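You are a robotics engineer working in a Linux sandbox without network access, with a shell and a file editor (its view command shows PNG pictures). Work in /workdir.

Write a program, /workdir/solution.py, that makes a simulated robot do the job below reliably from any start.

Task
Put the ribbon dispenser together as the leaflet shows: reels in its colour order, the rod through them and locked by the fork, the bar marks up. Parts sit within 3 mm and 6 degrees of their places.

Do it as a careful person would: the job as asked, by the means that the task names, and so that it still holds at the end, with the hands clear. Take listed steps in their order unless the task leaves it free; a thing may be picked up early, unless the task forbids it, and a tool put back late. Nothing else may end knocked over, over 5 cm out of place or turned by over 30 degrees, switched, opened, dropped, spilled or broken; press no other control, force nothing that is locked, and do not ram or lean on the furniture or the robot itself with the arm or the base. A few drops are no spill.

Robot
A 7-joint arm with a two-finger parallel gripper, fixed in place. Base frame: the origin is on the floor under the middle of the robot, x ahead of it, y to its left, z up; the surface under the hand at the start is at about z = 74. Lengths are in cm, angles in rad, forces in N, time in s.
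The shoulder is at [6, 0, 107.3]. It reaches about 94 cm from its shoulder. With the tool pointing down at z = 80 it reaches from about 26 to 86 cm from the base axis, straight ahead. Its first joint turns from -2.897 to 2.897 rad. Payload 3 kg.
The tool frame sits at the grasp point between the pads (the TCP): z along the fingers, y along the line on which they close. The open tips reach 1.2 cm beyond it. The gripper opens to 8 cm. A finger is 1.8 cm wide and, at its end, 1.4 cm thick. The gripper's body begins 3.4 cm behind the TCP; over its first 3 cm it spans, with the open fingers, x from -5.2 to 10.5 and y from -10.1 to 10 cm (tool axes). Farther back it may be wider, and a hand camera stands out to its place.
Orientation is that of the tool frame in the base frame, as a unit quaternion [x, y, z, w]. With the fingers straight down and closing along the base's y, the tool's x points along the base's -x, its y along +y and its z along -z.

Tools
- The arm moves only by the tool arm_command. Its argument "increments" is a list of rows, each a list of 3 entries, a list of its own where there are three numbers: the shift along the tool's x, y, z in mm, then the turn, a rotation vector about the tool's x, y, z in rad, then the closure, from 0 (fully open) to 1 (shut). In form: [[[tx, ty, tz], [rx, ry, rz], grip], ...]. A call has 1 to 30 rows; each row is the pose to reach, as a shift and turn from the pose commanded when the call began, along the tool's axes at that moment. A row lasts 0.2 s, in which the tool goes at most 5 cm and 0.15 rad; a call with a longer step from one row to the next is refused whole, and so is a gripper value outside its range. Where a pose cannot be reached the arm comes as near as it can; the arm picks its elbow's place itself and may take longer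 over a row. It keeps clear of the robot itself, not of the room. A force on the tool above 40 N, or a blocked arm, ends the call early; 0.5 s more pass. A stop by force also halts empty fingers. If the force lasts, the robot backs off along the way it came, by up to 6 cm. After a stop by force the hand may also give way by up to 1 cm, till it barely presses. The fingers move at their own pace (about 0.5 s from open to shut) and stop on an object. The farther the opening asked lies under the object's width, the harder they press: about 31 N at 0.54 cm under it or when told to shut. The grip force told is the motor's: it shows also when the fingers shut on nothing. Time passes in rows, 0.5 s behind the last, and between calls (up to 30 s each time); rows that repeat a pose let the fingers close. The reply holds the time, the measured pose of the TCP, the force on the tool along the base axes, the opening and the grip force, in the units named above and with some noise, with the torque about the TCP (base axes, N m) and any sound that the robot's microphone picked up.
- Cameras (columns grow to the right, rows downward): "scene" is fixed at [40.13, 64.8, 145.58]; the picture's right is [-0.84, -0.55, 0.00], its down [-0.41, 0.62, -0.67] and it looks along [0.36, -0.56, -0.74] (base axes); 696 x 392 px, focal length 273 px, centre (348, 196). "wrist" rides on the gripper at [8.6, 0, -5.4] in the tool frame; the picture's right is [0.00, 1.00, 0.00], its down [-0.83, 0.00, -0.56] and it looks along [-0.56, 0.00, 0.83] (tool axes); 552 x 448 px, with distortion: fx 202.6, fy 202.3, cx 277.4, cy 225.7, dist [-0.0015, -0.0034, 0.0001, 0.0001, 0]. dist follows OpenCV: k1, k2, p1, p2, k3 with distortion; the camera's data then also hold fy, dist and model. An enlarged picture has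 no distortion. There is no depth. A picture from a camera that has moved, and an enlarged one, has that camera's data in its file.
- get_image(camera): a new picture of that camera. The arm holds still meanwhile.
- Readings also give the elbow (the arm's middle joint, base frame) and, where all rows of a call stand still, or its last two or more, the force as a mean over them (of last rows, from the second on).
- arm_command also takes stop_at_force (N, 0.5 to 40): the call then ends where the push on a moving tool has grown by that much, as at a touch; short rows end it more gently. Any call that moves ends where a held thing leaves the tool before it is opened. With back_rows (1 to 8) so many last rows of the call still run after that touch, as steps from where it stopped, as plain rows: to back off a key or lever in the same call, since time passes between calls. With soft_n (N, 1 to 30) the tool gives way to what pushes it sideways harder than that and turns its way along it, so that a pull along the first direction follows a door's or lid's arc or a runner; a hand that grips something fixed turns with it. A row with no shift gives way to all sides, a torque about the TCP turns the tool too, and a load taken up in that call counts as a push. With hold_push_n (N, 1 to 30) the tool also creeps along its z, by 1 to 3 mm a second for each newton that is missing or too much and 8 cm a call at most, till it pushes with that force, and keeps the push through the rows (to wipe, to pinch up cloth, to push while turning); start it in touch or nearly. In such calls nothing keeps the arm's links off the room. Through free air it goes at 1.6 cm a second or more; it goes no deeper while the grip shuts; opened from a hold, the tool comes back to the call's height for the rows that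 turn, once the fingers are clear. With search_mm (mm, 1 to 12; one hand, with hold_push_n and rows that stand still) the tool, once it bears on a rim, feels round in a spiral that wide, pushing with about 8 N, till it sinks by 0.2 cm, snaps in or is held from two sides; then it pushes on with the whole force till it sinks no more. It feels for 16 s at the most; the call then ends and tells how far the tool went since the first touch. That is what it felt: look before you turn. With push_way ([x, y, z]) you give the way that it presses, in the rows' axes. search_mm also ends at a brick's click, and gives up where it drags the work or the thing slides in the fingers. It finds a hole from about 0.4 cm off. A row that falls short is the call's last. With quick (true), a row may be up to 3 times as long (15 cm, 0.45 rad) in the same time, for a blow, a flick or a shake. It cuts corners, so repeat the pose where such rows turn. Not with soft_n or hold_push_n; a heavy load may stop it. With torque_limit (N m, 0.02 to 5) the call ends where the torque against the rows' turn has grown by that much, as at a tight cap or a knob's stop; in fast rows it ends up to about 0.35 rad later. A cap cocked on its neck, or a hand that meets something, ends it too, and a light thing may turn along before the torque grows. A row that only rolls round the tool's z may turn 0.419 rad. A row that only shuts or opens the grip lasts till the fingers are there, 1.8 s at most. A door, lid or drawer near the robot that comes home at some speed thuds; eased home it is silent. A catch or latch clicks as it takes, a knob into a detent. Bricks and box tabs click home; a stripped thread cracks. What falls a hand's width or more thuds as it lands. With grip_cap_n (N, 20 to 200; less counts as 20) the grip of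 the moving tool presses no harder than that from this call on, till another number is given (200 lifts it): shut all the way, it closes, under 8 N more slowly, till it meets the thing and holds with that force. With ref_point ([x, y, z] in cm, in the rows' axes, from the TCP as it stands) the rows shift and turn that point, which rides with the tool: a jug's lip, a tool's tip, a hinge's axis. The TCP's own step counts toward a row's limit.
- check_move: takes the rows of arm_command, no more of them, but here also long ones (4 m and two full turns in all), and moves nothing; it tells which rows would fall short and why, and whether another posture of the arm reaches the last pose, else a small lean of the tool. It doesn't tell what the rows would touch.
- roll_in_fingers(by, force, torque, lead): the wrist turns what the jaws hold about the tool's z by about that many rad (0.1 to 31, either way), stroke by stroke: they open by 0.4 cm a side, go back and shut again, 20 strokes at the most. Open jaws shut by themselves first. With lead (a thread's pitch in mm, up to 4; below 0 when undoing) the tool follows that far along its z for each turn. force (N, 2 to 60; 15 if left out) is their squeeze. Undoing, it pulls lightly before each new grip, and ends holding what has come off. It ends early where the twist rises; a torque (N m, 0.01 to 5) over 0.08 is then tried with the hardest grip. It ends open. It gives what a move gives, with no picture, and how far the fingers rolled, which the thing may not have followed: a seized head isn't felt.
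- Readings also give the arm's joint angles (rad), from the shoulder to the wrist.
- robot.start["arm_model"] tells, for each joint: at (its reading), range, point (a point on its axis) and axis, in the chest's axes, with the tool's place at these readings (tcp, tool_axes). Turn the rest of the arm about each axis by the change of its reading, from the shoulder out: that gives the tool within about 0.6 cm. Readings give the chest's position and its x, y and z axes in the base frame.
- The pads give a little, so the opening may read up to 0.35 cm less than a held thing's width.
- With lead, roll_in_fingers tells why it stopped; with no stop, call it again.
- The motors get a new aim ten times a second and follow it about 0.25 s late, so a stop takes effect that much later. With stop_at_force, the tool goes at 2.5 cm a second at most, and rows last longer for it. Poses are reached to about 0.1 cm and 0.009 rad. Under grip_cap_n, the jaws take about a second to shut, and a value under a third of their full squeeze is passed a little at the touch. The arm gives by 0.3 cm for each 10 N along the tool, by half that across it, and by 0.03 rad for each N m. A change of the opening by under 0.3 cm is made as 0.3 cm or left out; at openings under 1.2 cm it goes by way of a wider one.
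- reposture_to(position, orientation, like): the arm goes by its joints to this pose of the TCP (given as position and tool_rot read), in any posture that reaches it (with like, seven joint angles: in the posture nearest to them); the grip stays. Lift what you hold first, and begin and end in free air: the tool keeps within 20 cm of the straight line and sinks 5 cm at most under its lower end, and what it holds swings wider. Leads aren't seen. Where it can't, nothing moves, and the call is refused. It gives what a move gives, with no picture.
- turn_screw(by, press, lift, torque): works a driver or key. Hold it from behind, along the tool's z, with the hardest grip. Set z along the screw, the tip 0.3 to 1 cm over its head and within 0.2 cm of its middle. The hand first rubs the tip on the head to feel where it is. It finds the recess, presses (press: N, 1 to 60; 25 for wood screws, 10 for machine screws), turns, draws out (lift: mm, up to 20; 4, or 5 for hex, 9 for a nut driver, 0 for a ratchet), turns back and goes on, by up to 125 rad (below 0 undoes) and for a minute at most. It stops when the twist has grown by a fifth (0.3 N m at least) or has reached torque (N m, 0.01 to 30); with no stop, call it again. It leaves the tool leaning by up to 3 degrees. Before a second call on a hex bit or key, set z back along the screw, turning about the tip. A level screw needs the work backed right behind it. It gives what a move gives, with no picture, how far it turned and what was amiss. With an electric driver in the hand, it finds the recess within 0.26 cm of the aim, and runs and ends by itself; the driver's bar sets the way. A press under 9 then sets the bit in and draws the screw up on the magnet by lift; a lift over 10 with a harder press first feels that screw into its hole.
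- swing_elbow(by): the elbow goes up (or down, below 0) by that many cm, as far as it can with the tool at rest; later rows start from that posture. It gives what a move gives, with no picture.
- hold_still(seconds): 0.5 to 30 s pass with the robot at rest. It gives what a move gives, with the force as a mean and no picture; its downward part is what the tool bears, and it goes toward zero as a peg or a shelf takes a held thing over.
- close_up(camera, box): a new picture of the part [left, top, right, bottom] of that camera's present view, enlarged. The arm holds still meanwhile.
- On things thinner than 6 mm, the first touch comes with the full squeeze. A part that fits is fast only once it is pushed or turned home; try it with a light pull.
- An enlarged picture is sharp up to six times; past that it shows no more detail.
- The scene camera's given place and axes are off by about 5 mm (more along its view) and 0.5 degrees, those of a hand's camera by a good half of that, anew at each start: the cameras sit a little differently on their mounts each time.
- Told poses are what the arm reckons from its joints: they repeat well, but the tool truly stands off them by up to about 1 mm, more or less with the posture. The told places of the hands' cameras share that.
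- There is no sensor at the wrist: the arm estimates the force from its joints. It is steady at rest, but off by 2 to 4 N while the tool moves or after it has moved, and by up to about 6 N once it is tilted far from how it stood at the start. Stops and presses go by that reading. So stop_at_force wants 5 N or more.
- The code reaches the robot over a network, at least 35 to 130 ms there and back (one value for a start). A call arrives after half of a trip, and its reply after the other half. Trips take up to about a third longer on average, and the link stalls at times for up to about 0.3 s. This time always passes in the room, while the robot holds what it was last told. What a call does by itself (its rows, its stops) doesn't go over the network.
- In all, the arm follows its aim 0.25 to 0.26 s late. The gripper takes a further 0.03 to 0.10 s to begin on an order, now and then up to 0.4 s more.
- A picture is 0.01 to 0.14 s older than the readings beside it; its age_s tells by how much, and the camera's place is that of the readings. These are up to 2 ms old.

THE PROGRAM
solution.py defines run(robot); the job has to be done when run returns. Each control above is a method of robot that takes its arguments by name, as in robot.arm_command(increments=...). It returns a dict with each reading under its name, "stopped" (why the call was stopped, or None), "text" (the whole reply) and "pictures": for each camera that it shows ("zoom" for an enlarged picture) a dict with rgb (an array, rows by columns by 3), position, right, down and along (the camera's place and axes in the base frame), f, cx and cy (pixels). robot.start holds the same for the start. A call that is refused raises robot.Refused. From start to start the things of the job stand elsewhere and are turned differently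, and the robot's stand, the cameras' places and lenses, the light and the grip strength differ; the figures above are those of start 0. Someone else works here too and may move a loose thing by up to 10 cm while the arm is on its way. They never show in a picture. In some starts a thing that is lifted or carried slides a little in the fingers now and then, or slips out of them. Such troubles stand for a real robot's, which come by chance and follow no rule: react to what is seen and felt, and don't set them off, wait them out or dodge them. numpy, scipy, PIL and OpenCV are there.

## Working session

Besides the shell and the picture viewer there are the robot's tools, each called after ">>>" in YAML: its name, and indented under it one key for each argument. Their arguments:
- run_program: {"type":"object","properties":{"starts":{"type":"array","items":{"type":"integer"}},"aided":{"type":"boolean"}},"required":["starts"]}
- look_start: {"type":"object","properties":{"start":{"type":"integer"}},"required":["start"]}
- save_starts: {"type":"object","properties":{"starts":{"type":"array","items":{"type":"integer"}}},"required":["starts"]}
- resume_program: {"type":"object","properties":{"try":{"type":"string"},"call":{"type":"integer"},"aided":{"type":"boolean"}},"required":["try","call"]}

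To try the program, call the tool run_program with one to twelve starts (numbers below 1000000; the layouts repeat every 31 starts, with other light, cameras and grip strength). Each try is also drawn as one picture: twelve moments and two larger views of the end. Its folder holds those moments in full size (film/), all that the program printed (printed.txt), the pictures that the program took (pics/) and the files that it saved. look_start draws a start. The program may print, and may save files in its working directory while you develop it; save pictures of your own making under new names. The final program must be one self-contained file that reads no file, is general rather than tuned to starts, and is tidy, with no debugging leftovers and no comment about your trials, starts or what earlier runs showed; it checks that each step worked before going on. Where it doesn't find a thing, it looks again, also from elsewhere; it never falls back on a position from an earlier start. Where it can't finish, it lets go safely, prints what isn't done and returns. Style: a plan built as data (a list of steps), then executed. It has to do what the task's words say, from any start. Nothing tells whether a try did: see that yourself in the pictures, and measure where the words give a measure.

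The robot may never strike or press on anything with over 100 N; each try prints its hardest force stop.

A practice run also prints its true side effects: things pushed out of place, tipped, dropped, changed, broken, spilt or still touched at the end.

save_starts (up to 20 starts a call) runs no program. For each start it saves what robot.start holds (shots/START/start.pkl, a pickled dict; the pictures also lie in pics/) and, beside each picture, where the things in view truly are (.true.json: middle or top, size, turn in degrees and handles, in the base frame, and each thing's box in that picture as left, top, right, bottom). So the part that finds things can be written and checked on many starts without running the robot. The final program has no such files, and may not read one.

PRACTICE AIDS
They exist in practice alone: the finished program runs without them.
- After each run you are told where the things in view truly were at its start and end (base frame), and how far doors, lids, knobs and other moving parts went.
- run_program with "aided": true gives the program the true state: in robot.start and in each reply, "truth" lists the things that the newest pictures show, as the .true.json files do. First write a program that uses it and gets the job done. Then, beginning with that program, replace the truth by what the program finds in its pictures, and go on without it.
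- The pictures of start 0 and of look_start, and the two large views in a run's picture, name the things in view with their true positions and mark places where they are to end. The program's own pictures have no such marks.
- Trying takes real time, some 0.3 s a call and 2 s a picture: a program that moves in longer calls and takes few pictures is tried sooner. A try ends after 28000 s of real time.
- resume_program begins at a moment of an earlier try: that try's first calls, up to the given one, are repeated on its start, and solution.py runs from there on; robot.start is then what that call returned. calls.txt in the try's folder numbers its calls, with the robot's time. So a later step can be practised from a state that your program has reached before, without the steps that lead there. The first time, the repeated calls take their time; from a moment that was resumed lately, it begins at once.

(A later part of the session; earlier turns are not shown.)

```bash
cd /workdir && cat src/25_kinds.py src/30_world.py src/80_plan.py
```

```text
# ------------------------------------------------------------------------------------ kinds

PAD = np.array([(x, 0, z) for x in np.linspace(-0.85, 0.85, 18) for z in np.linspace(-0.55, 1.15, 18)])


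@dataclass(eq=False)
class Grip:
    tool: np.ndarray    # the tool's pose in the thing's frame
    width: float
    cost: float
    seats: bool         # it holds the thing exactly enough to put it into its seat


@dataclass
class Pinch:
    """Two opposite sides of a box, by which the fingers can hold a thing near some spots."""
    axis: int
    sides: Solid
    spots: list
    cost: float = 0.0
    seats: bool = False
    square: bool = False                    # the fingers come square on, from the thing's top
    depths: tuple = (0.3, 0.6, 0.85, 1.1)   # how far beyond the TCP a spot may lie

    def grips(self):
        low, high = self.sides.corners.min(0), self.sides.corners.max(0)
        closing = [turn("z", -90), SAME, turn("x", 90)][self.axis] @ turn("y", 180)
        leans, asides = ([0], [0]) if self.square else (range(0, 360, 10), (-0.45, 0, 0.45))
        turns = [closing @ turn("y", lean) @ turn("z", flip) for lean in leans for flip in (0, 180)]
        tools = [shift(*spot) @ each @ shift(aside, 0, -depth)
                 for spot, each, aside, depth in itertools.product(self.spots, turns, asides, self.depths)]
        pads = np.array([moved(tool, PAD) for tool in tools])
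        holds = np.all((pads >= low) & (pads <= high), axis=2).mean(1)
        return [Grip(tool, (high - low)[self.axis], self.cost - np.log(hold), self.seats)
                for tool, hold in zip(tools, holds / holds.max()) if hold > 0.07]


@dataclass(eq=False)
class Kind:
    """What is known beforehand of one kind of thing."""
    shape: Shape
    tell: str                     # the colour that gives it away
    rests: tuple = (np.eye(4),)   # the ways it can lie on a flat top, the handiest first
    twins: tuple = ()             # turns after which it looks much the same
    anchor: np.ndarray = None     # where that colour is, if not all over
    level: bool = False           # it always stands flat on the table
    round: bool = False           # it is the same all round its x axis
    reversible: bool = True       # it is the same after half a turn about its z axis
    pinches: tuple = ()

    def __post_init__(self):
        self.anchor = self.shape.centre if self.anchor is None else self.anchor
        self.rests = [raised(rest, -moved(rest, self.shape.corners)[:, 2].min())
                      for rest in self.rests]

    @cached_property
    def grips(self):
        return [grip for pinch in self.pinches for grip in pinch.grips()]

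    def alike(self, pose):
        """The poses that can't be told from this one."""
        poses = [pose, pose @ turn("z", 180)] if self.reversible else [pose]
        if not self.round:
            return poses
        return [each @ turn("x", spin - heading(each[2, [2, 1]]))
                for each in poses for spin in range(0, 360, 15)]


def about(point, rotation):
    return shift(*point) @ rotation @ shift(*-np.array(point))


def along(axis, *places):
    return [axis * place for place in places]


SAME = np.eye(4)
DISPENSER = Kind(dispenser_shape(), "walnut", twins=(about((-0.7, -1.1, 0), turn("z", 180)),),
                 level=True)
BOARD = Kind(board_shape(), "slate", twins=(turn("z", 180),), level=True)
TRAY = Kind(tray_shape(), "slate", twins=(turn("z", 90),), level=True)
LEAFLET = Kind(leaflet_shape(), "walnut", anchor=moved(PAGE, (10, 6.7, 0)), level=True)

DIVIDER = Kind(
    divider_shape(), "pale", rests=(SAME, turn("y", 90)), twins=(turn("y", 180),),
    pinches=(Pinch(1, box(0.2, 3.35, 2), along(Z, 1.2), seats=True, square=True),
             Pinch(0, box(0.2, 3.35, 2), along(Z, 1.6), 0.6, seats=True, square=True),
             Pinch(1, box(0.2, 3.35, 2), along(Z, -1.2, 0, 1.2), 0.3),
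             Pinch(0, box(0.2, 3.35, 2), [(0, y, z) for y in (-2.4, 0, 2.4) for z in (-1.2, 1.6)],
                   0.3, depths=(0.4, 0.9))))
REEL_PINCHES = (Pinch(1, box(0.96, 2.54, 0.5), [0 * X], seats=True, square=True, depths=(0.6,)),
                Pinch(1, box(0.96, 2.54, 0.5), along(X, -0.4, 0, 0.4), 0.2, depths=(0.3, 0.6)),
                Pinch(0, box(1.1, 2, 2), along(Z, 1.6), 0.4, square=True))
REELS = {colour: Kind(reel_shape(colour), colour, rests=(SAME, turn("y", 90)), round=True,
                      pinches=REEL_PINCHES) for colour in RIBBONS}
ROD = Kind(
    rod_shape(), "black", rests=(turn("y", -2.2),), anchor=10.3 * X, round=True, reversible=False,
    pinches=(Pinch(1, box(8.9, 0.43, 0.3), along(X, 7.4, 5, 2.6), seats=True, square=True,
                   depths=(0.3,)),
             Pinch(1, box(8.9, 0.43, 0.3), along(X, 7.4, 5, 1, -4), 0.2, depths=(0.6, 0.85)),
             Pinch(1, box((8.9, 11.7), 1.2, 0.4), along(X, 10.3), 0.4, depths=(0.3, 0.6)),
             Pinch(0, box((8.9, 11.7), 0.9, (0.5, 1.2)), [(10.3, 0, 0.9)], 1.0, square=True,
                   depths=(0.9,))))
FORK = Kind(
    fork_shape(), "red", rests=(turn("y", 90), turn("x", 90), turn("y", 180), SAME),
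    twins=(turn("x", 180),),
    pinches=(Pinch(0, box(0.65, 1.2, (0.8, 2.6)), along(Z, 1.7), seats=True),
             Pinch(1, box(0.65, 1.2, (0.8, 2.6)), along(Z, 1.7, 2.1), 0.2, seats=True),
             Pinch(1, box(0.21, 1.2, (-2.35, 0.8)), along(Z, -1.2), 1.0),
             Pinch(2, box(0.21, 1.0, 2.6), [0 * X], 1.0)))
BAR = Kind(
    bar_shape(), "yellow", rests=(SAME, turn("y", 90), turn("x", 90)), twins=(turn("x", 180),),
    pinches=(Pinch(1, box(8.5, 0.9, 0.7), along(Z, 0.7), seats=True, square=True, depths=(0.8,)),
             *(Pinch(axis, box(8.5, 0.9, 0.7), along(X, -6, 0, 6), 0.2) for axis in (1, 2))))

DIVIDERS = [f"divider {number}" for number in (1, 2, 3, 4)]
CAST = [("dispenser", DISPENSER), ("leaflet", LEAFLET), ("board", BOARD), ("tray", TRAY),
        ("bar", BAR), *((f"{colour} reel", REELS[colour]) for colour in RIBBONS),
        *((name, DIVIDER) for name in DIVIDERS), ("rod", ROD), ("fork", FORK)]


# ------------------------------------------------------------------------------------ world

class Thing:
    def __init__(self, name, shape, pose=None, berth=0.0, kind=None):
        self.name, self.shape, self.kind = name, shape, kind
        self.berth = berth    # the room it is given beyond its shape
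        self.host = None      # the thing in which it is seated, and with which it moves
        self.pose = pose      # None while it is not known
        self.not_at = []      # places where it was looked for in vain

    @property
    def pose(self):
        if self.host is None:
            return self._pose
        return None if self.host.pose is None else self.host.pose @ self._pose

    @pose.setter
    def pose(self, pose):
        self.host = None if pose is None else self.host
        self._pose = pose if self.host is None else inverse(self.host.pose) @ pose

    def ride_on(self, host):
        pose, self.host = self.pose, host
        self.pose = pose

    @property
    def centre(self):
        return moved(self.pose, self.shape.centre)

    def gap(self, points, radii=0.0):
        return self.shape.gap(moved(inverse(self.pose), points), radii + self.berth)


class World:
    """What is known of the table and the things on it."""

    def __init__(self):
        self.things = {}
        self.table_top = 74.0
        self.hub = None      # a place over the table with room on all sides
        self.held = None
        self.grip = None     # the held thing's pose in the tool frame
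        self.add(Thing("column", Shape([lathe(2, [(0, 13), (120, 13)], None, (6, 0, 0), 12)]), SAME))
        for name, kind in CAST:
            self.add(Thing(name, kind.shape, kind=kind))

    def __getitem__(self, name):
        return self.things[name]

    def add(self, thing):
        self.things[thing.name] = thing
        return thing

    def release(self, tool):
        """Leaves the held thing where the hand has it."""
        thing, self.held = self.held, None
        thing.pose = tool @ self.grip
        return thing

    def lose(self, tool):
        """Takes the held thing to have fallen straight down."""
        thing = self.release(tool)
        thing.pose = raised(thing.pose, self.depth(moved(thing.pose, thing.shape.corners)).max())
        return thing

    @contextmanager
    def supposing(self):
        """Lets things be moved in thought, and puts them back afterwards."""
        states = [(thing, vars(thing).copy()) for thing in self.things.values()]
        yield
        for thing, state in states:
            vars(thing).update(state)

    def placed(self, skip=()):
        return [thing for thing in self.things.values()
                if thing.pose is not None and thing is not self.held and thing not in skip]

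    def known(self, *skip):
        """The things whose looks are known, and whose places too."""
        return [thing for thing in self.placed(skip) if thing.kind]

    def on_table(self, points, margin):
        table = self["table"]
        local = moved(inverse(table.pose), points)[..., :2]
        return np.all((local > table.shape.low[:2] + margin)
                      & (local < table.shape.high[:2] - margin), axis=-1)

    def depth(self, points):
        """How far points lie below the table's top, or below a plate that stands on it."""
        floor = np.full(points.shape[:-1], self.table_top)
        for thing in self.known():
            if thing.kind in (DISPENSER, BOARD, TRAY):
                plate = thing.shape.solids[0].corners
                local = moved(inverse(thing.pose), points)[..., :2]
                over = np.all((local > plate.min(0)[:2] + 0.3) & (local < plate.max(0)[:2] - 0.3), -1)
                floor[over] = self.table_top + plate[:, 2].max()
        return floor - points[..., 2]

    def sunk(self, thing):
        """How deep a loose thing would be in the table, or in the leaflet or the clutter."""
        points = moved(thing.pose, thing.shape.probes)
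        solid = [each for each in self.placed() if each.name in ("leaflet", "clutter")]
        return max(0, self.depth(points).max(), *(-each.gap(points).min() - 1 for each in solid))

    def gap(self, points, radii=0.0, skip=()):
        """The least room that these points or balls have, up to 3 cm."""
        low, high = points.min(0), points.max(0)
        room = 3.0
        for thing in self.placed(skip):
            distance = np.linalg.norm(thing.centre - thing.centre.clip(low, high))
            if distance - thing.shape.radius - thing.berth - np.max(radii) < room:
                room = min(room, thing.gap(points, radii).min())
        return room

    def hand_gap(self, tool, opening, skip=()):
        points, radii = hand_probes(opening)
        return self.gap(moved(tool, points), radii, skip)

    def fine_gap(self, tool, opening, thing, stand_in):
        """The hand's room, even from things thinner than its probes, if a thing lay elsewhere."""
        room = self.hand_gap(tool, opening, (thing,))
        hand = Thing("hand", hand_shape(round(opening, 1)), tool)
        for other in [stand_in] + self.known(thing):
            if room > 0 and other.gap(tool[None, :3, 3])[0] < 12 and other.shape.radius < 13:
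                room = min(room, hand.gap(moved(other.pose, other.shape.probes)).min())
        return room

    def thing_gap(self, thing, pose, skip=()):
        return self.gap(moved(pose, thing.shape.probes), skip=(thing, *skip))


# --------------------------------------------------------------------------------- planning

HOVER = 4.5   # how far over a thing the hand stops to look


@dataclass
class Seat:
    """Where a part belongs in the dispenser's frame, and how it gets there."""
    pose: np.ndarray           # never turned
    way: np.ndarray            # the direction from which it comes
    entry: float               # so far out it first meets its guides
    wiggle: tuple              # the tool's shift and turn from one try at going in to the next
    releases: tuple = (0.0,)   # so far out it may be let go, to be pressed home afterwards

    def drawn_out(self, distance):
        return shift(*(distance * self.way)) @ self.pose

    def misses(self, thing, frame):
        """How far a part is drawn out of this seat, how far aside, and by what angle turned."""
        local = inverse(frame) @ thing.pose
        offset = local[:3, 3] - self.pose[:3, 3]
        axes = [X] if thing.kind.round else [X, Y, Z]
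        angle = min(max(np.degrees(np.arccos(min(axis @ pose[:3, :3] @ axis, 1))) for axis in axes)
                    for pose in thing.kind.alike(local))
        return offset @ self.way, np.linalg.norm(np.cross(offset, self.way)), angle


@dataclass
class Stance:
    """How the hand stands at a thing, to take it or to let it go."""
    path: list               # the tool's poses on its way there
    opening: float
    out: np.ndarray          # the direction in which the open hand comes and goes
    room: float
    joints: np.ndarray = None   # a posture for the first pose

    @property
    def tool(self):
        return self.path[-1]


class Site:
    """A place where a thing lies or is to lie, and the ways in which the hand can be there.

    Each option is a path of the thing's poses. They are checked only as far as needed."""

    def __init__(self, arm, thing, options, grips, margins, costs=0.0):
        self.arm, self.thing, self.options, self.grips = arm, thing, options, grips
        self.margins, self.stances = margins, {}
        ends = np.array([option[-1] for option in options])
        self.tools = ends[:, None] @ np.array([grip.tool for grip in grips])
        heights = self.tools[:, :, 2]
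        lowest = (heights[..., :3] @ hand_shape(0.5).corners.T).min(2) + heights[..., 3]
        leans = np.degrees(np.arccos(np.clip(-heights[..., 2], -1, 1)))
        self.costs = (leans / 60) ** 2 + np.abs(heights[..., 1]) + np.reshape(costs, (-1, 1))
        self.costs[(leans > 92) | (lowest < arm.world.table_top + 0.1)] = np.inf
        self.least = self.costs.min(0)

    def best(self, index):
        return self.stances.get((self.costs[:, index].argmin(), index))

    def has_room(self, index):
        """Whether the best option for a grip is known to have room; if not, that is looked into."""
        if self.best(index):
            return True
        option = self.costs[:, index].argmin()
        stance = self.stances[option, index] = self._stance(self.options[option], self.grips[index])
        self.costs[option, index] += 0.25 - min(stance.room, 0.5) if stance else np.inf
        self.least[index] = self.costs[:, index].min()
        return False

    def is_reached(self, index):
        stance = self.best(index)
        if stance.joints is None:
            stance.joints = self.arm.posture(*stance.path, skip=(self.thing,))
        if stance.joints is None:
            offsets = np.abs(self.tools - stance.tool)[..., :3, :] * (30, 30, 30, 1)
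            self.costs[offsets.max((2, 3)) < 1] = np.inf
            self.least = self.costs.min(0)
        return stance.joints is not None

    def _stance(self, option, grip):
        world, thing = self.arm.world, self.thing
        path = [pose @ grip.tool for pose in option]
        tool, closed = path[-1], hand_shape(round(grip.width + 0.3, 1))
        out = unit(Z - tool[2, 1] * tool[:3, 1])
        if closed.gap(moved(inverse(grip.tool), thing.shape.probes)).min() < 0:
            return None
        lying = Thing(thing.name, thing.shape, option[-1])
        stances = []
        for margin in self.margins:
            opening, room = min(grip.width + margin, 8), 3.0
            for height in (0, 1, 2.2, HOVER):
                if room > 0.08:
                    pose = shift(*(height * out)) @ tool
                    room = min(room, world.fine_gap(pose, opening, thing, lying))
            stances.append(Stance(path, opening, out, room))
            if room > 0.3 or world.hand_gap(tool, grip.width, (thing,)) < 0:
                break
        stance = max(stances, key=lambda each: each.room)
        if len(path) == 1:
            stance.path = [shift(*(HOVER * out)) @ tool, tool]
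        if stance.room > 0.08 and all(world.hand_gap(pose, grip.width, (thing,)) > 0.08
                                      for pose in along_path(path)):
            return stance
        return None


class Planner:
    """Chooses how to grip a thing, and where to set it down if it has to be gripped anew."""
    TAKING, LEAVING = (1.8, 1.0, 0.6), (0.9, 0.5)   # how much wider than a thing the hand opens

    def __init__(self, world, arm):
        self.world, self.arm, self.random = world, arm, np.random.default_rng(0)

    def to_seat(self, thing, seat):
        """A grip with the stances for taking a thing and for seating it, or None."""
        grips = [grip for grip in thing.kind.grips if grip.seats]
        return self._choose(grips, self._source(thing, grips), self._seat_site(thing, seat, grips))

    def can_seat(self, thing, seat):
        grips = [grip for grip in thing.kind.grips if grip.seats]
        move = self._choose(grips, self._seat_site(thing, seat, grips))
        return move is not None and move[1].tool[2, 2] < -0.99

    def to_table(self, thing):
        """A grip with the stances for taking a thing and for setting it down more handily."""
        grips = thing.kind.grips
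        source = self._source(thing, grips)
        for rest in thing.kind.rests:
            move = self._choose(grips, source, self._rest_site(thing, rest, grips))
            if move:
                return move
        return None

    def onward(self, thing, grip, seat=None):
        """The stance for seating, or else for setting down, a thing that is held already."""
        sites = [self._seat_site(thing, seat, [grip])] if seat else (
            self._rest_site(thing, rest, [grip]) for rest in thing.kind.rests)
        moves = filter(None, (self._choose([grip], site) for site in sites))
        return next(moves, (None, None))[1]

    def to_slide(self, thing):
        """The shut hand's path for sliding a thing out of a cramped place, and a posture for it."""
        world, centre = self.world, thing.centre
        points, skip = moved(thing.pose, thing.shape.probes), (thing, world["table"])

        def room(slide, height):
            return world.gap(points + slide + height * Z, skip=skip)

        def crampedness(slide):
            return (0.04 * np.linalg.norm(slide) - min(room(slide, 0.75), 2.5)
                    - 0.15 * min(world["walls"].gap(points + slide).min(), 12))

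        slides = [moved(turn("z", yaw), length * X)
                  for yaw in range(0, 360, 10) for length in (2, 4, 7, 11, 16)]
        least = min(room(0, 0.35), 0.1) - 0.1
        slides = [slide for slide in sorted(slides, key=crampedness)
                  if world.on_table(centre + slide, 2) and np.linalg.norm((centre + slide)[:2]) < 86
                  and all(room(part * slide, 0.35) > least for part in np.linspace(0, 1, 12))]
        for spot in sorted(points[::len(points) // 8], key=lambda p: np.linalg.norm(p - centre)):
            spot = 0.75 * spot + 0.25 * centre
            spot[2] = points[np.linalg.norm((points - spot)[:, :2], axis=1) < 1, 2].max()
            tools = [tool_down(spot, yaw, tilt) @ shift(-0.9 * np.sign(tilt), 0, -1.2)
                     for tilt in sorted(range(-50, 36, 5), key=abs) for yaw in range(0, 360, 15)]
            tools = [tool for tool in tools if self._is_clear([tool, raised(tool, HOVER)], thing)]
            move = self._first_clear(([raised(tool, HOVER), tool, shift(*slide) @ tool]
                                      for slide in slides[:12] for tool in tools), thing)
            if move:
                return move
        raise Trouble(f"there is no way to get at the {thing.name}")

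    def to_press(self, thing, seat):
        """The shut hand's path for pressing a part home, and a posture for it."""
        frame, paths = self.world["dispenser"].pose, []
        out = seat.misses(thing, frame)[0] + 0.6
        end = moved(seat.pose, (thing.shape.corners @ seat.way).max() * seat.way)
        for yaw in (0, 180, 90, 270):
            fingertip = moved(tool_down((0, 0, 0), yaw), rectangle(0.9, 1.6, 1.2))
            home = frame @ tool_down(end - (fingertip @ seat.way).min() * seat.way, yaw)
            start = shift(*(out * frame[:3, :3] @ seat.way)) @ home
            paths.append([raised(start, HOVER), start, home])
        move = self._first_clear(paths, thing)
        if move is None:
            raise Trouble(f"there is no way to press the {thing.name} home")
        return move

    def _is_clear(self, path, thing, opening=0):
        return all(self.world.hand_gap(pose, opening, (thing,)) > 0.15 for pose in along_path(path))

    def _first_clear(self, paths, thing, opening=0):
        for path in paths:
            joints = self.arm.posture(*path) if self._is_clear(path, thing, opening) else None
            if joints is not None:
                return path, joints
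        return None

    def has_room(self, seats):
        """Whether every part can be brought to its seat where the dispenser stands."""
        world, dispenser = self.world, self.world["dispenser"]
        with world.supposing():
            for name, seat in seats.items():
                world[name].pose = dispenser.pose @ seat.pose
                world[name].ride_on(dispenser)
            for name, seat in reversed(seats.items()):
                if not self.can_seat(world[name], seat):
                    return False
                world[name].pose = None
        return True

    def to_swivel(self, seats):
        """The hand's path for turning the empty dispenser by an end wall till there is room."""
        world, dispenser = self.world, self.world["dispenser"]
        start = dispenser.pose
        least = min(world.thing_gap(dispenser, start, (world["table"],)), 1.0) - 0.2
        choices = itertools.product((THIN_WALL, THICK_WALL), range(-90, 91, 10), (0, -5, 5, -10, 10),
                                    (True, False))
        for wall, angle, pull, first in sorted(choices, key=lambda c: abs(c[1]) + 3 * abs(c[2])):
            pivot = (-np.mean(wall), -1.1, 0)
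            poses = [start @ shift(pull * first) @ about(pivot, turn("z", part * angle))
                     for part in np.linspace(0, 1, abs(angle) // 5 + 1)]
            poses = [start, *poses, poses[-1] @ shift(pull * (not first))]
            if not all(world.thing_gap(dispenser, pose, (world["table"],)) > least
                       and world.on_table(moved(pose, dispenser.shape.corners), 2).all()
                       for pose in along_path(poses)):
                continue
            with world.supposing():
                if not all(self._has_room_at(poses[-1] @ about(pivot, turn("z", more)), seats)
                           for more in (0, -6, 6)):
                    continue
            holds = [tool_down((np.mean(wall), 0, WALL_TOP - 0.7), yaw) for yaw in (90, -90)]
            paths = [[pose @ hold for pose in (raised(start, HOVER), *poses)] for hold in holds]
            move = self._first_clear(paths, dispenser, 4)
            if move:
                return move
        raise Trouble("there is no room to put the rod in")

    def _has_room_at(self, pose, seats):
        self.world["dispenser"].pose = pose
        return self.has_room(seats)

    def _source(self, thing, grips):
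        options = [[pose] for pose in thing.kind.alike(thing.pose)]
        return Site(self.arm, thing, options, grips, self.TAKING)

    def _seat_site(self, thing, seat, grips):
        """The paths lead from above the seat, where it is seen, to its entry and into it."""
        world, frame = self.world, self.world["dispenser"].pose
        outside = frame @ seat.drawn_out(seat.entry + 0.8)
        lowest = moved(outside, thing.shape.corners)[:, 2].min()
        height = outside[2, 3] + max(world.table_top + WALL_TOP + 2.5 - lowest, 0)
        paths = [[*(raised(pose, height - pose[2, 3]) for pose in (inside, outside)), outside, inside]
                 for inside in (frame @ seat.drawn_out(release) for release in seat.releases)]
        filled = [each for each in world.known() if each.host or each.kind is DISPENSER]
        blocked = any(world.thing_gap(thing, pose, filled) < 0.3 for pose in along_path(paths[0]))
        turns = [inverse(outside) @ pose for pose in thing.kind.alike(outside)]
        options = [[pose @ each for pose in path] for path in paths for each in turns]
        costs = np.repeat(0.1 * np.array(seat.releases), len(turns))
        return Site(self.arm, thing, options, grips, self.LEAVING, np.inf if blocked else costs)

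    def _rest_site(self, thing, rest, grips):
        spot = shift(*self.free_spot(thing))
        turns = (SAME, turn("z", 180)) if thing.kind.reversible else (SAME,)
        if thing.kind.round:
            turns = [each @ turn("x", spin) for each in turns for spin in (0, 180)]
        poses = [spot @ turn("z", yaw) @ rest for yaw in range(0, 360, 30)]
        rooms = np.array([self.world.thing_gap(thing, pose, (self.world["table"],)) for pose in poses])
        costs = np.where(rooms > 0.5, 0.3 * (3 - rooms), np.inf) + 0.05 * self.random.random(12)
        options = [[pose @ each] for pose in poses for each in turns]
        return Site(self.arm, thing, options, grips, self.LEAVING, np.repeat(costs, len(turns)))

    def free_spot(self, thing):
        """A place on the table with room all round, in easy reach and near the thing."""
        world = self.world
        spots = np.array([moved(turn("z", bearing), (reach, 0, world.table_top))
                          for bearing in range(-180, 180, 3) for reach in range(44, 70, 2)])
        size = thing.shape.radius
        spots = spots[world.on_table(spots, size + 6)]
        room = np.min([other.gap(spots + 0.3 * Z) for other in world.placed((thing, world["table"]))], axis=0)
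        near = self.arm.pose[:3, 3] if thing is world.held else thing.centre
        costs = (10 * (size + 9 - room).clip(0) + np.abs(np.linalg.norm(spots[:, :2], axis=1) - 54)
                 + 0.2 * np.linalg.norm(spots - near, axis=1))
        return spots[costs.argmin()]

    @staticmethod
    def _choose(grips, *sites):
        costs = np.array([grip.cost for grip in grips])
        for _ in range(6000):
            totals = costs + sum(site.least for site in sites)
            index = totals.argmin()
            if totals[index] == np.inf:
                break
            if all(site.has_room(index) for site in sites) \
                    and all(site.is_reached(index) for site in sites):
                return (grips[index], *(site.best(index) for site in sites))
        return None


def build_seats(order):
    """Each part's seat, in the leaflet's order of steps."""
    lengthwise, crosswise, pitch = np.eye(6)[[0, 1, 4]]
    seats = {name: Seat(shift(x, 0, PLATE_TOP + 2), Z, 1.8, 0.1 * crosswise)
             for name, x in zip(DIVIDERS, DIVIDER_PLACES)}
    seats |= {f"{colour} reel": Seat(shift(x, 0, AXIS_HEIGHT), Z, 4.4, 0.1 * lengthwise)
              for colour, x in zip(order, REEL_PLACES)}
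    seats["rod"] = Seat(shift(0.45, 0, AXIS_HEIGHT), X, 20.5, 0.03 * pitch, (3.0, 5.4, 7.8))
    seats["fork"] = Seat(shift(np.mean(FORK_SLOT), 0, WALL_TOP - 0.8), Z, 3.4, 0.08 * lengthwise,
                         (0, 0.9, 1.8))
    seats["bar"] = Seat(shift(0, PEG_Y, PLATE_TOP + 0.7), Z, 1.05, 0.15 * lengthwise, (0.95,))
    return seats
```

```bash
cd /workdir && cat src/40_arm.py; cat hook.py; cat dv.py
```

```text
# -------------------------------------------------------------------------------------- arm

class Chain:
    """The arm's kinematics, from the model that the robot tells."""

    def __init__(self, start):
        model = start["arm_model"]
        chest = make_pose(start["chest position"], np.array(start["chest axes"]).T)
        self.told = np.array(model["at"])
        self.low, self.high = np.array(model["range"]).T + [[0.06], [-0.06]]
        self.low[3] = max(self.low[3], 0.6)
        self.points = moved(chest, model["point"])
        self.axes = unit(np.array(model["axis"]) @ chest[:3, :3].T)
        self.crosses = np.array([np.cross(np.eye(3), axis) for axis in self.axes])
        rotation = Rotation.from_matrix(chest[:3, :3] @ np.array(model["tool_axes"]).T)
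        self.tool = make_pose(moved(chest, model["tcp"]), rotation.as_matrix())

    def links(self, joints):
        """The points and axes of the joints, and the tool's pose."""
        angles = (joints - self.told)[:, None, None]
        spins = (np.eye(3) + np.sin(angles) * self.crosses
                 + (1 - np.cos(angles)) * (self.crosses @ self.crosses))
        rotation, offset, points, axes = np.eye(3), np.zeros(3), [], []
        for point, axis, spin in zip(self.points, self.axes, spins):
            points.append(rotation @ point + offset)
            axes.append(rotation @ axis)
            rotation = rotation @ spin
            offset = points[-1] - rotation @ point
        return np.array(points), np.array(axes), make_pose(offset, rotation) @ self.tool

    def solve(self, target, joints, free=np.ones(7)):
        """The joint angles near the given ones that reach a pose, or None."""
        for _ in range(25):
            points, axes, tool = self.links(joints)
            error = step_between(tool, target) * (1, 1, 1, 30, 30, 30)
            if np.abs(error).max() < 0.02:
                return joints
            slopes = np.c_[np.cross(axes, tool[:3, 3] - points), 30 * axes].T * free
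            step = slopes.T @ np.linalg.solve(slopes @ slopes.T + np.eye(6), error)
            joints = np.clip(joints + step * min(1, 0.4 / np.abs(step).max()), self.low, self.high)
        return None

    def postures(self, target):
        """Postures that reach a pose, the plainest first."""
        way = target[:3, 3] - 20 * target[:3, 2] - self.points[0]
        fold = 2 * np.arccos(np.clip((np.linalg.norm(way) - 7) / 76, 0.3, 0.9))
        lean = np.arccos(unit(way)[2]) - 0.55 * fold
        awkward = []
        for swivel, flip in itertools.product((0.0, -0.5, 0.5), (1, -1)):
            seed = np.array([np.radians(heading(way)) - swivel, lean, swivel, fold + 0.3, 0, 0, 0])
            seed = self._aim_wrist(seed, target, flip).clip(self.low, self.high)
            joints = self.solve(target, seed, np.arange(7) != 2)
            if joints is not None and self.strain(joints) < 0.8:
                yield joints
            elif joints is not None and self.strain(joints) < 2.2:
                awkward.append(joints)
        yield from sorted(awkward, key=self.strain)

    def _aim_wrist(self, joints, target, flip):
        def angle(start, end, axis):
            return np.arctan2(np.cross(start, end) @ axis, start @ end)

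        axes, down = self.links(joints)[1], target[:3, 2]
        hinge = flip * unit(np.cross(axes[4], down))
        joints[4:6] = angle(axes[5], hinge, axes[4]), angle(axes[4], down, hinge)
        roll = angle(self.links(joints)[2][:3, 0], target[:3, 0], down)
        middle = (self.low[6] + self.high[6]) / 2
        joints[6] = (roll - middle + np.pi) % (2 * np.pi) - np.pi + middle
        return joints

    def strain(self, joints):
        """How awkward a posture is: near the joints' limits, or with the wrist twisted."""
        slack = np.minimum(joints - self.low, self.high - joints)
        return 10 * np.sum((0.2 - slack).clip(0)) + 0.5 * abs(joints[4]) + abs(joints[2])

    def probes(self, joints):
        """Balls that cover the arm from the elbow to the gripper: their centres and radii."""
        points, axes, tool = self.links(joints)
        elbow, wrist, side, down = points[3], points[5], axes[5], tool[:3, 2]
        top = tool[:3, 3] - 20.7 * down
        bulge = wrist + 0.45 * (elbow - wrist) + 4 * side
        limbs = [(elbow - 5 * axes[3], elbow + 5 * axes[3], 7.0), (elbow, wrist, 6.2),
                 (bulge, wrist + 8 * side, 5.5), (wrist, top, 5.5),
                 (top + 6 * down, top - 4 * down, 4.8)]
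        centres = [np.linspace(start, end, 7) for start, end, _ in limbs]
        return np.vstack(centres), np.repeat([radius for *_, radius in limbs], 7)


class Arm:
    """Moves the tool, and keeps its newest readings."""

    def __init__(self, robot, world):
        self.robot, self.world, self.chain = robot, world, Chain(robot.start)
        self.closure = float(np.clip(1 - robot.start["grip_width"] / 8, 0, 1))
        self._note(robot.start)

    def _note(self, reply):
        """Takes in the readings; False if the call was stopped."""
        world, self.reply, self.opening = self.world, reply, reply["grip_width"]
        self.joints = np.array(reply["joint angles"])
        self.pose = make_pose(reply["position"], Rotation.from_quat(reply["tool_rot"]).as_matrix())
        if world.held and (self.opening < 0.15 or "left the tool" in str(reply["stopped"])):
            lost = world.lose(self.pose)
            self.open(self.opening + 1)
            raise Trouble(f"the {lost.name} has slipped out of the fingers")
        return not reply["stopped"]

    def line(self, *poses, speed=20.0, **options):
        """Goes straight from pose to pose, easing in and out; False if it is stopped."""
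        way, last = [], self.pose
        for pose in poses:
            distance, angle = apart(last, pose)
            count = int(1.57 * max(distance / (0.2 * speed), angle / 7.5)) + 1
            step = step_between(last, pose)
            way += [nudged(last, step * np.sin(np.pi / 2 * (k + 1) / count) ** 2)
                    for k in range(count)]
            last = pose
        return self.follow(way + [last], **options)

    def follow(self, way, **options):
        for first in range(0, len(way), 30):
            part, rows = way[first:first + 30], []
            for pose in part:
                step = step_between(np.eye(4), inverse(self.pose) @ pose)
                rows.append([(10 * step[:3]).tolist(), step[3:].tolist(), self.closure])
            if not self._note(self.robot.arm_command(increments=rows, **options)):
                return False
        return True

    def feel(self, goal, force=7.0, care=(0.0, 0.8)):
        """Goes slowly to a pose; False if it meets something on the way.

        It goes slowest while its distance from the goal lies in the range of care."""
        (distance, angle), step = apart(self.pose, goal), step_between(self.pose, goal)
        left, way = distance + angle / 10, []
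        while left > 0:
            left = max(left - (0.2 if care[0] <= left < care[1] + 0.5 else 0.5), 0)
            way.append(nudged(self.pose, step * (1 - left / (distance + angle / 10))))
        return self.follow(way, stop_at_force=force)

    def open(self, width):
        """Sets the fingers' opening; 0 shuts them with their full squeeze."""
        self.closure = float(np.clip(1 - width / 8, 0, 1))
        self.follow([self.pose] * 3)

    def room(self, tool, joints):
        """The least room that the arm, the hand and its load have in this posture."""
        return min(self.hand_room(tool), self.arm_room(joints))

    def hand_room(self, tool):
        world = self.world
        room = world.hand_gap(tool, self.opening)
        return min(room, world.thing_gap(world.held, tool @ world.grip)) if world.held else room

    def arm_room(self, joints, skip=()):
        return self.world.gap(*self.chain.probes(joints), (self.world["column"], *skip))

    def posture(self, *poses, skip=()):
        """A posture at the first pose from which the arm can go on to the others, or None."""
        for joints in self.chain.postures(poses[0]):
            way = self._track(joints, poses[0], poses[1:], 6.0)
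            if way is not None and all(self.arm_room(angles, skip) > 0.3
                                       for _, angles in [(poses[0], joints)] + way):
                return joints
        return None

    def _track(self, joints, start, poses, spacing=2.0):
        """The poses and postures along straight lines, or None where the arm can't follow."""
        way = []
        for pose in list(along_path([start, *poses], spacing))[1:]:
            joints = self.chain.solve(pose, joints)
            if joints is None:
                return None
            way.append((pose, joints))
        return way

    def travel(self, goal, joints=None):
        """Takes the tool through free air to a pose, by a way that keeps clear of everything."""
        joints = self.posture(goal) if joints is None else joints
        if joints is None:
            raise Trouble("a pose is out of reach")
        need = min(1.5, self.room(self.pose, self.joints), self.room(goal, joints)) - 0.2
        distance, angle = apart(self.pose, goal)
        way = self._track(self.joints, self.pose, [goal]) if distance < 25 and angle < 30 else None
        if way is not None and np.abs((way or [(goal, joints)])[-1][1] - joints).max() < 0.35 \
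                and all(self.room(*point) > need for point in way):
            arrived = self.line(goal)
        else:
            arrived = self._swing(goal, joints, need)
        if not arrived:
            raise Trouble(f"the arm was stopped on its way: {self.reply['stopped']}")

    def _swing(self, goal, joints, need):
        """Rises and draws back as far as needed, swings by the joints, and comes down."""
        def detour(pose, lift, pull):
            inward = unit((self.world.hub - pose[:3, 3]) * (1, 1, 0))
            poses = [raised(pose, lift), shift(*(pull * inward)) @ raised(pose, lift)]
            return [each for each, length in zip(poses, (lift, pull)) if length > 0.1]

        top = max(self.pose[2, 3], goal[2, 3])
        choices = itertools.product((0, 3, 7, 12, 20), (0, 8, 18), (0, 8, 18))
        for lift, pull, push in sorted(choices, key=lambda c: 3 * c[0] + c[1] + c[2]):
            leaving = detour(self.pose, max(lift, min(top - self.pose[2, 3], 2 * lift)), pull)
            coming = detour(goal, max(lift, min(top - goal[2, 3], 2 * lift)), push)
            out = self._track(self.joints, self.pose, leaving)
            back = self._track(joints, goal, coming)
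            if out is None or back is None:
                continue
            start, end = (out or [(self.pose, self.joints)])[-1], (back or [(goal, joints)])[-1]
            count = int(np.abs((end[1] - start[1]) * (4, 4, 2, 4, 2, 2, 1)).max() / 0.15) + 2
            arc = [(self.chain.links(angles)[2], angles)
                   for angles in np.linspace(start[1], end[1], count)]
            way = arc[count // 2::-3] + arc[count // 2::3] + arc + out + back
            if all(self.room(*point) > need for point in way):
                return ((not leaving or self.line(*leaving)) and self._reposture(*end)
                        and (not coming or self.line(*coming[-2::-1], goal)))
        raise Trouble("there is no clear way to a pose")

    def _reposture(self, goal, joints):
        count = int(np.abs(joints - self.joints)[:6].max() / 1.0) + 1
        for angles in np.linspace(self.joints, joints, count + 1)[1:]:
            pose = goal if np.allclose(angles, joints) else self.chain.links(angles)[2]
            try:
                reply = self.robot.reposture_to(
                    position=pose[:3, 3].tolist(), like=angles.tolist(),
                    orientation=Rotation.from_matrix(pose[:3, :3]).as_quat().tolist())
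            except self.robot.Refused as refusal:
                raise Trouble(f"a move was refused: {refusal}") from refusal
            if not self._note(reply):
                return False
        return True


import pickle,time,traceback,os
_run=run
def run(robot):
    np.set_printoptions(precision=2,suppress=True,linewidth=200)
    f=open('log.txt','w'); S=dict(n=0,t=0,truth=[],F=None); snaps=[]; T0=time.time()
    def log(*a): print('%4d %5.0f'%(S['n'],S['t']),*a,file=f,flush=True)
    class Proxy:
        start=robot.start; Refused=robot.Refused
        def __getattr__(s,name):
            def call(**k):
                r=getattr(robot,name)(**k); S['n']+=1; S['t']=r.get('time_s',S['t'])
                if name in('get_image','close_up'):
                    T=r.get('truth') or []; S['truth']=T['things'] if isinstance(T,dict) else T
                    F=S['F']; W=F.world
                    snaps.append(dict(n=S['n'],opening=F.arm.opening,pose=F.arm.pose,held=W.held and W.held.name,grip=W.grip,error=F.camera.error,offset=F.camera.offset,wood=F.camera.wood,poses={t.name:t.pose for t in W.things.values() if t.kind},hosts=[t.name for t in W.things.values() if t.host],truth=S['truth'],pic={k:v for k,v in r['pictures']['zoom' if name=='close_up' else 'wrist'].items() if k!='rgb'}))
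                if r.get('stopped'): log('     stopped:',r['stopped'][:90],r['position'],r['ft_force'])
                return r
            return call
    def err(t,pose=None):
        pose=t.pose if pose is None else pose
        if pose is None: return 'None'
        key={'divi':'divider','disp':'n disp'}.get(t.name[:4],'n reel' if 'reel' in t.name else t.name)
        c=moved(pose,t.shape.centre); cand=[x for x in S['truth'] if key in x['name']]
        if not cand: return str(c)
        x=min(cand,key=lambda x:np.linalg.norm(c-x['centre'])); return '%s err%s'%(c,c-x['centre'])
    def wrap(cls,name,after=None,before=None):
        g=getattr(cls,name)
        def w(s,*a,**k):
            if before: log(before(s,*a,**k))
            try: r=g(s,*a,**k)
            except Trouble as e:
                if not hasattr(e,'seen'): log('!!',name,e); e.seen=1
                raise
            if after:
                m=after(s,r,*a,**k)
                if m: log(m)
            return r
        setattr(cls,name,w)
    def st(x): t=x.tool; return '%.0f/%.0f r%.2f'%(np.degrees(np.arcsin(-t[2,0])),np.degrees(np.arcsin(t[2,1])),x.room)
    def q(s,r,t,v,e): S['q']='q%.2f(e%.2f)'%(r,e.share)
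    wrap(Lookout,'quality',q)
    wrap(Lookout,'find',lambda s,r,t:'  find %s %s'%(t.name,err(t)))
    wrap(Lookout,'locate',lambda s,r,t,*a:None if r else '  not located '+t.name)
    wrap(Lookout,'confirm',lambda s,r,t,v:'  confirm %s %s'%(err(t),S['q']))
    def g(s,r,v,*a):
        d=step_between(inverse(S['F'].grip.tool),s.world.grip); return '  grip %s %s %s %s'%(d[:3],np.degrees(d[3:]).round(1),S['q'],err(s.world.held).split('err')[-1])
    wrap(Lookout,'check_grip',g)
    wrap(Lookout,'check_dispenser',lambda s,r,*a:'  disp %s yaw %.2f %s'%(s.world['dispenser'].pose[:3,3],heading(s.world['dispenser'].pose[:3,0]),S['q']))
    wrap(Lookout,'calibrate',lambda s,r:'calibrated %s table %.2f'%(step_between(SAME,s.camera.error)*(1,1,1,57,57,57),s.world.table_top))
    wrap(Lookout,'take_stock',lambda s,r,t:'stock, missing %s'%[x.name for x in t if x.pose is None])
    wrap(Lookout,'read_order',lambda s,r:'order %s'%r)
    wrap(Seat,'misses',lambda s,r,t,fr:'  misses %s %s'%(np.array(r),(inverse(fr)@t.pose)[:3,3]-s.pose[:3,3]) if r[1]<3 else None)
    wrap(Fitter,'install',before=lambda s,n:'INSTALL '+n)
    wrap(Fitter,'_take',lambda s,r,*a,**k:'  took %.2f'%s.arm.opening,lambda s,t,v,g,x,**k:'  take w%.2f c%.1f %s'%(g.width,g.cost,st(x)))
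    wrap(Fitter,'_insert',before=lambda s,seat,x:'  insert '+st(x))
    wrap(Fitter,'_set_down',before=lambda s,x:'  set down %s %s'%(st(x),x.tool[:3,3]))
    for n in('_centre','_press','_slide','make_room','finish','survey'): wrap(Fitter,n,before=lambda s,*a,n=n:'  '+n)
    init=Fitter.__init__
    def keep(s,r): S['F']=s; init(s,r)
    Fitter.__init__=keep
    try: _run(Proxy())
    except Exception: log(traceback.format_exc()); print(traceback.format_exc()[-600:])
    W=S['F'].world
    pickle.dump(dict(snaps=snaps,world={T.name:(T.pose,None if T.kind else [s.corners for s in T.shape.solids]) for T in W.things.values()}),open('snaps.pkl','wb'))
    print('calls',S['n'],'pictures',len(snaps),'robot s',round(S['t']),'real s',round(time.time()-T0))
"""offline helpers on collected data"""
import sys,pickle,glob,time,cv2,numpy as np
sys.path.insert(0,'/workdir')
import prog as P
from prog import *
from dev import show
np.set_printoptions(precision=3,suppress=True,linewidth=200)
STARTS=[0,1,3,4,6,7,10,11,12,13,14,19]
PAL=np.array([(200,158,102),(90,40,20),(90,120,140),(255,255,255),(0,0,0),(0,0,0),(255,0,0),(255,130,190),(255,255,0),(0,200,0),(0,60,255),(150,0,220),(128,128,128),(0,90,90)],np.uint8)
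class Data:
    def __init__(s,n):
        d=pickle.load(open(glob.glob(f'/workdir/runs/01[01]_start{n}/data.pkl')[0],'rb')); s.start=d['start']; s.truth=d['truth']; s.log=d['log']
        s.world=World(); s.arm=Arm(s,s.world); s.cam=Camera(s,s.arm); s.views=[]
        for tag,pic,op,pose,meas,q in s.log:
            v=View(pic,s.cam,op); v.tag=tag; v.cmd=pose; v.meas=meas; s.views.append(v)
    def tagged(s,*t): return [v for v in s.views if any(v.tag==x or (x.endswith('*') and v.tag.startswith(x[:-1])) for x in t)]
    def true(s,n): return [t for t in s.truth if n in t['name']]
def overlay(view,things,scale=1,crop=None,others=()):
    im=cv2.resize(view.rgb,None,fx=scale,fy=scale,interpolation=cv2.INTER_CUBIC); pts=[]
    for t in things:
        e=Edges.seen(t,view,[o for o in list(things)+list(others) if o is not t],.1); uv=(view.project(e.points)[0]+.5)*scale-.5; pts.append(uv)
        for u in uv: cv2.circle(im,(int(round(u[0]*16)),int(round(u[1]*16))),12,(0,255,255),-1,cv2.LINE_AA,4)
    if crop:
        c=(view.project(things[0].centre)[0]*scale).astype(int); x=int(np.clip(c[0]-crop//2,0,max(0,im.shape[1]-crop))); y=int(np.clip(c[1]-crop//2,0,max(0,im.shape[0]-crop))); im=im[y:y+crop,x:x+crop]
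    return im
def grid(z):
    a=np.arange(-110,130,1.); return np.dstack([*np.meshgrid(a,a),np.full((len(a),)*2,z)])
def calibrated(n):
    d=Data(n); d.cam.offset,d.cam.error,d.D=pickle.load(open('/workdir/cal.pkl','rb'))[n]; d.cam.doubt=0.15; return d
def true_pose(t,shape):
    p=shift(*t['centre'])@turn('z',t['yaw'])
    if t['tilt']==90: p=p@turn('y',90)
    return p@shift(*-shape.centre)
def balanced(v):
    wood=table_colour(v.rgb); cast=v.camera.wood; b=1.0 if wood is None else wood[:2].sum()/cast[:2].sum()
    return cv2.GaussianBlur(np.float32(v.rgb),(0,0),0.6)*WOOD_RGB/cast/b
def tune(factory,p,cases,steps=(.2,.1,.05),spread=LEVEL):
    """cases: list of [pose, views, others]; coordinate ascent on edges met"""
    def score(p,realign=False):
        sh=factory(**p); tot=0
        for c in cases:
            T=Thing('',sh,c[0])
            if realign: align(T,c[1],c[2],spread,.3); c[0]=T.pose
            e=Edges.joined([Edges.seen(T,v,c[2],.2) for v in c[1]])
            tot+=((e.strengths*np.exp(-.5*(e.offsets/np.hypot(e.blur,w)[:,None])**2)).max(1)-.1)@e.weights
        return tot
    for st in steps:
        w=st/3; best=score(p,True)
        for k in p:
            for sg in(1,-1):
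                while True:
                    q=dict(p); q[k]=round(q[k]+sg*st,3); s=score(q)
                    if s<=best: break
                    best,p=s,q
        print(round(best),p)
    return p
def terr(T,truth):
    name={'divi':'divider','disp':'n disp'}.get(T.name[:4],'n reel' if 'reel' in T.name else T.name)
    c=[t for t in truth if name in t['name']]
    if T.pose is None: return 99.
    if not c: return -1.
    return min(np.linalg.norm(T.centre-t['centre']) for t in c)
def stocked(n):
    d=calibrated(n); W=d.world; d.look=L=Lookout(W,d.arm,d.cam); L.overviews=[d.cam.first]+d.tagged('over'); L.map_table(); L.take_stock([t for t in W.things.values() if t.kind]); return d
def topmap(W,s=5):
    im=np.full((170*s,130*s,3),60,np.uint8)
    for t in sorted(W.placed(),key=lambda t:t.name!='table'):
        for so in t.shape.solids:
            p=moved(t.pose,so.corners); fill_hull(im,np.c_[p[:,0]+10,110-p[:,1]]*s,(PAL[COLOURS.index(so.colour)].tolist() if so.colour else (170,140,100) if t.name=='table' else (90,90,90)))
    cv2.circle(im,(10*s,110*s),85*s,(0,255,255),1); return im
_WORLDS=None
class FakeRobot:
    def __init__(s,start): s.start=start
def offline(n):
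    """world + arm from worlds.pkl (no pictures)"""
    global _WORLDS
    _WORLDS=_WORLDS or pickle.load(open('/workdir/worlds.pkl','rb'))
    st=pickle.load(open(f'/workdir/shots/{n}/start.pkl','rb')); W=World()
    for name,(pose,solids) in _WORLDS[n].items():
        if name in W.things: W[name].pose=pose
        else: W.add(Thing(name,Shape([Solid(c,'ink' if name=='clutter' else None) for c in solids]),pose,berth=.3 if name=='walls' else 0))
    t=W['table']; W.hub=moved(t.pose,(45,max(0,t.shape.low[1]+45),0)); W.table_top=t.pose[2,3]
    return W,Arm(FakeRobot(st),W)
class Run:
    """a logged try: R=Run('012_start10'); R.at(n) -> view, with R.world set as it was then"""
    def __init__(s,name):
        s.dir=glob.glob(f'/workdir/runs/{name}*')[0]; d=pickle.load(open(s.dir+'/snaps.pkl','rb')); s.snaps={x['n']:x for x in d['snaps']}
        s.start=pickle.load(open('/workdir/shots/0/start.pkl','rb')); s.world=W=World()
        for name,(pose,solids) in d['world'].items():
            if name not in W.things: W.add(Thing(name,Shape([Solid(c,'ink' if name=='clutter' else None) for c in solids]),pose,berth=.3 if name=='walls' else 0))
        t=W['table']; W.hub=moved(t.pose,(45,max(0,t.shape.low[1]+45),0)); W.table_top=t.pose[2,3]
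        s.arm=Arm(s,W); s.cam=Camera(s,s.arm); s.look=Lookout(W,s.arm,s.cam); s.cam.doubt=.12; s.planner=Planner(W,s.arm)
        last=d['snaps'][-1]; s.cam.error,s.cam.offset,s.cam.wood=last['error'],last['offset'],last['wood']
    def view(s,n):
        x=s.snaps[n]; f=sorted(glob.glob(f'{s.dir}/pics/*.png'))[2+list(s.snaps).index(n)]; pic=dict(x['pic'],rgb=cv2.imread(f)[...,::-1].copy())
        return View(pic,s.cam,x['opening'],[moved(x['grip'],so.corners) for so in s.world[x['held']].shape.solids] if x['held'] else [])
    def at(s,n):
        x=s.snaps[n]; W=s.world
        for k,p in x['poses'].items(): W[k].host=None; W[k].pose=p
        for k in x['hosts']: W[k].ride_on(W['dispenser'])
        W.held=x['held'] and W[x['held']]; W.grip=x['grip']; s.arm.pose=x['pose']; s.arm.opening=x['opening']; s.truth=x['truth']
        return s.view(n)
def tile(ims,cols=2,path='/tmp/a.png'):
    h=max(i.shape[0] for i in ims); w=max(i.shape[1] for i in ims); ims=[np.pad(i,((0,h-i.shape[0]),(0,w-i.shape[1]),(0,0))) for i in ims]
    ims+=[ims[0]*0]*(-len(ims)%cols); cv2.imwrite(path,np.vstack([np.hstack(ims[k:k+cols]) for k in range(0,len(ims),cols)])[...,::-1])
```

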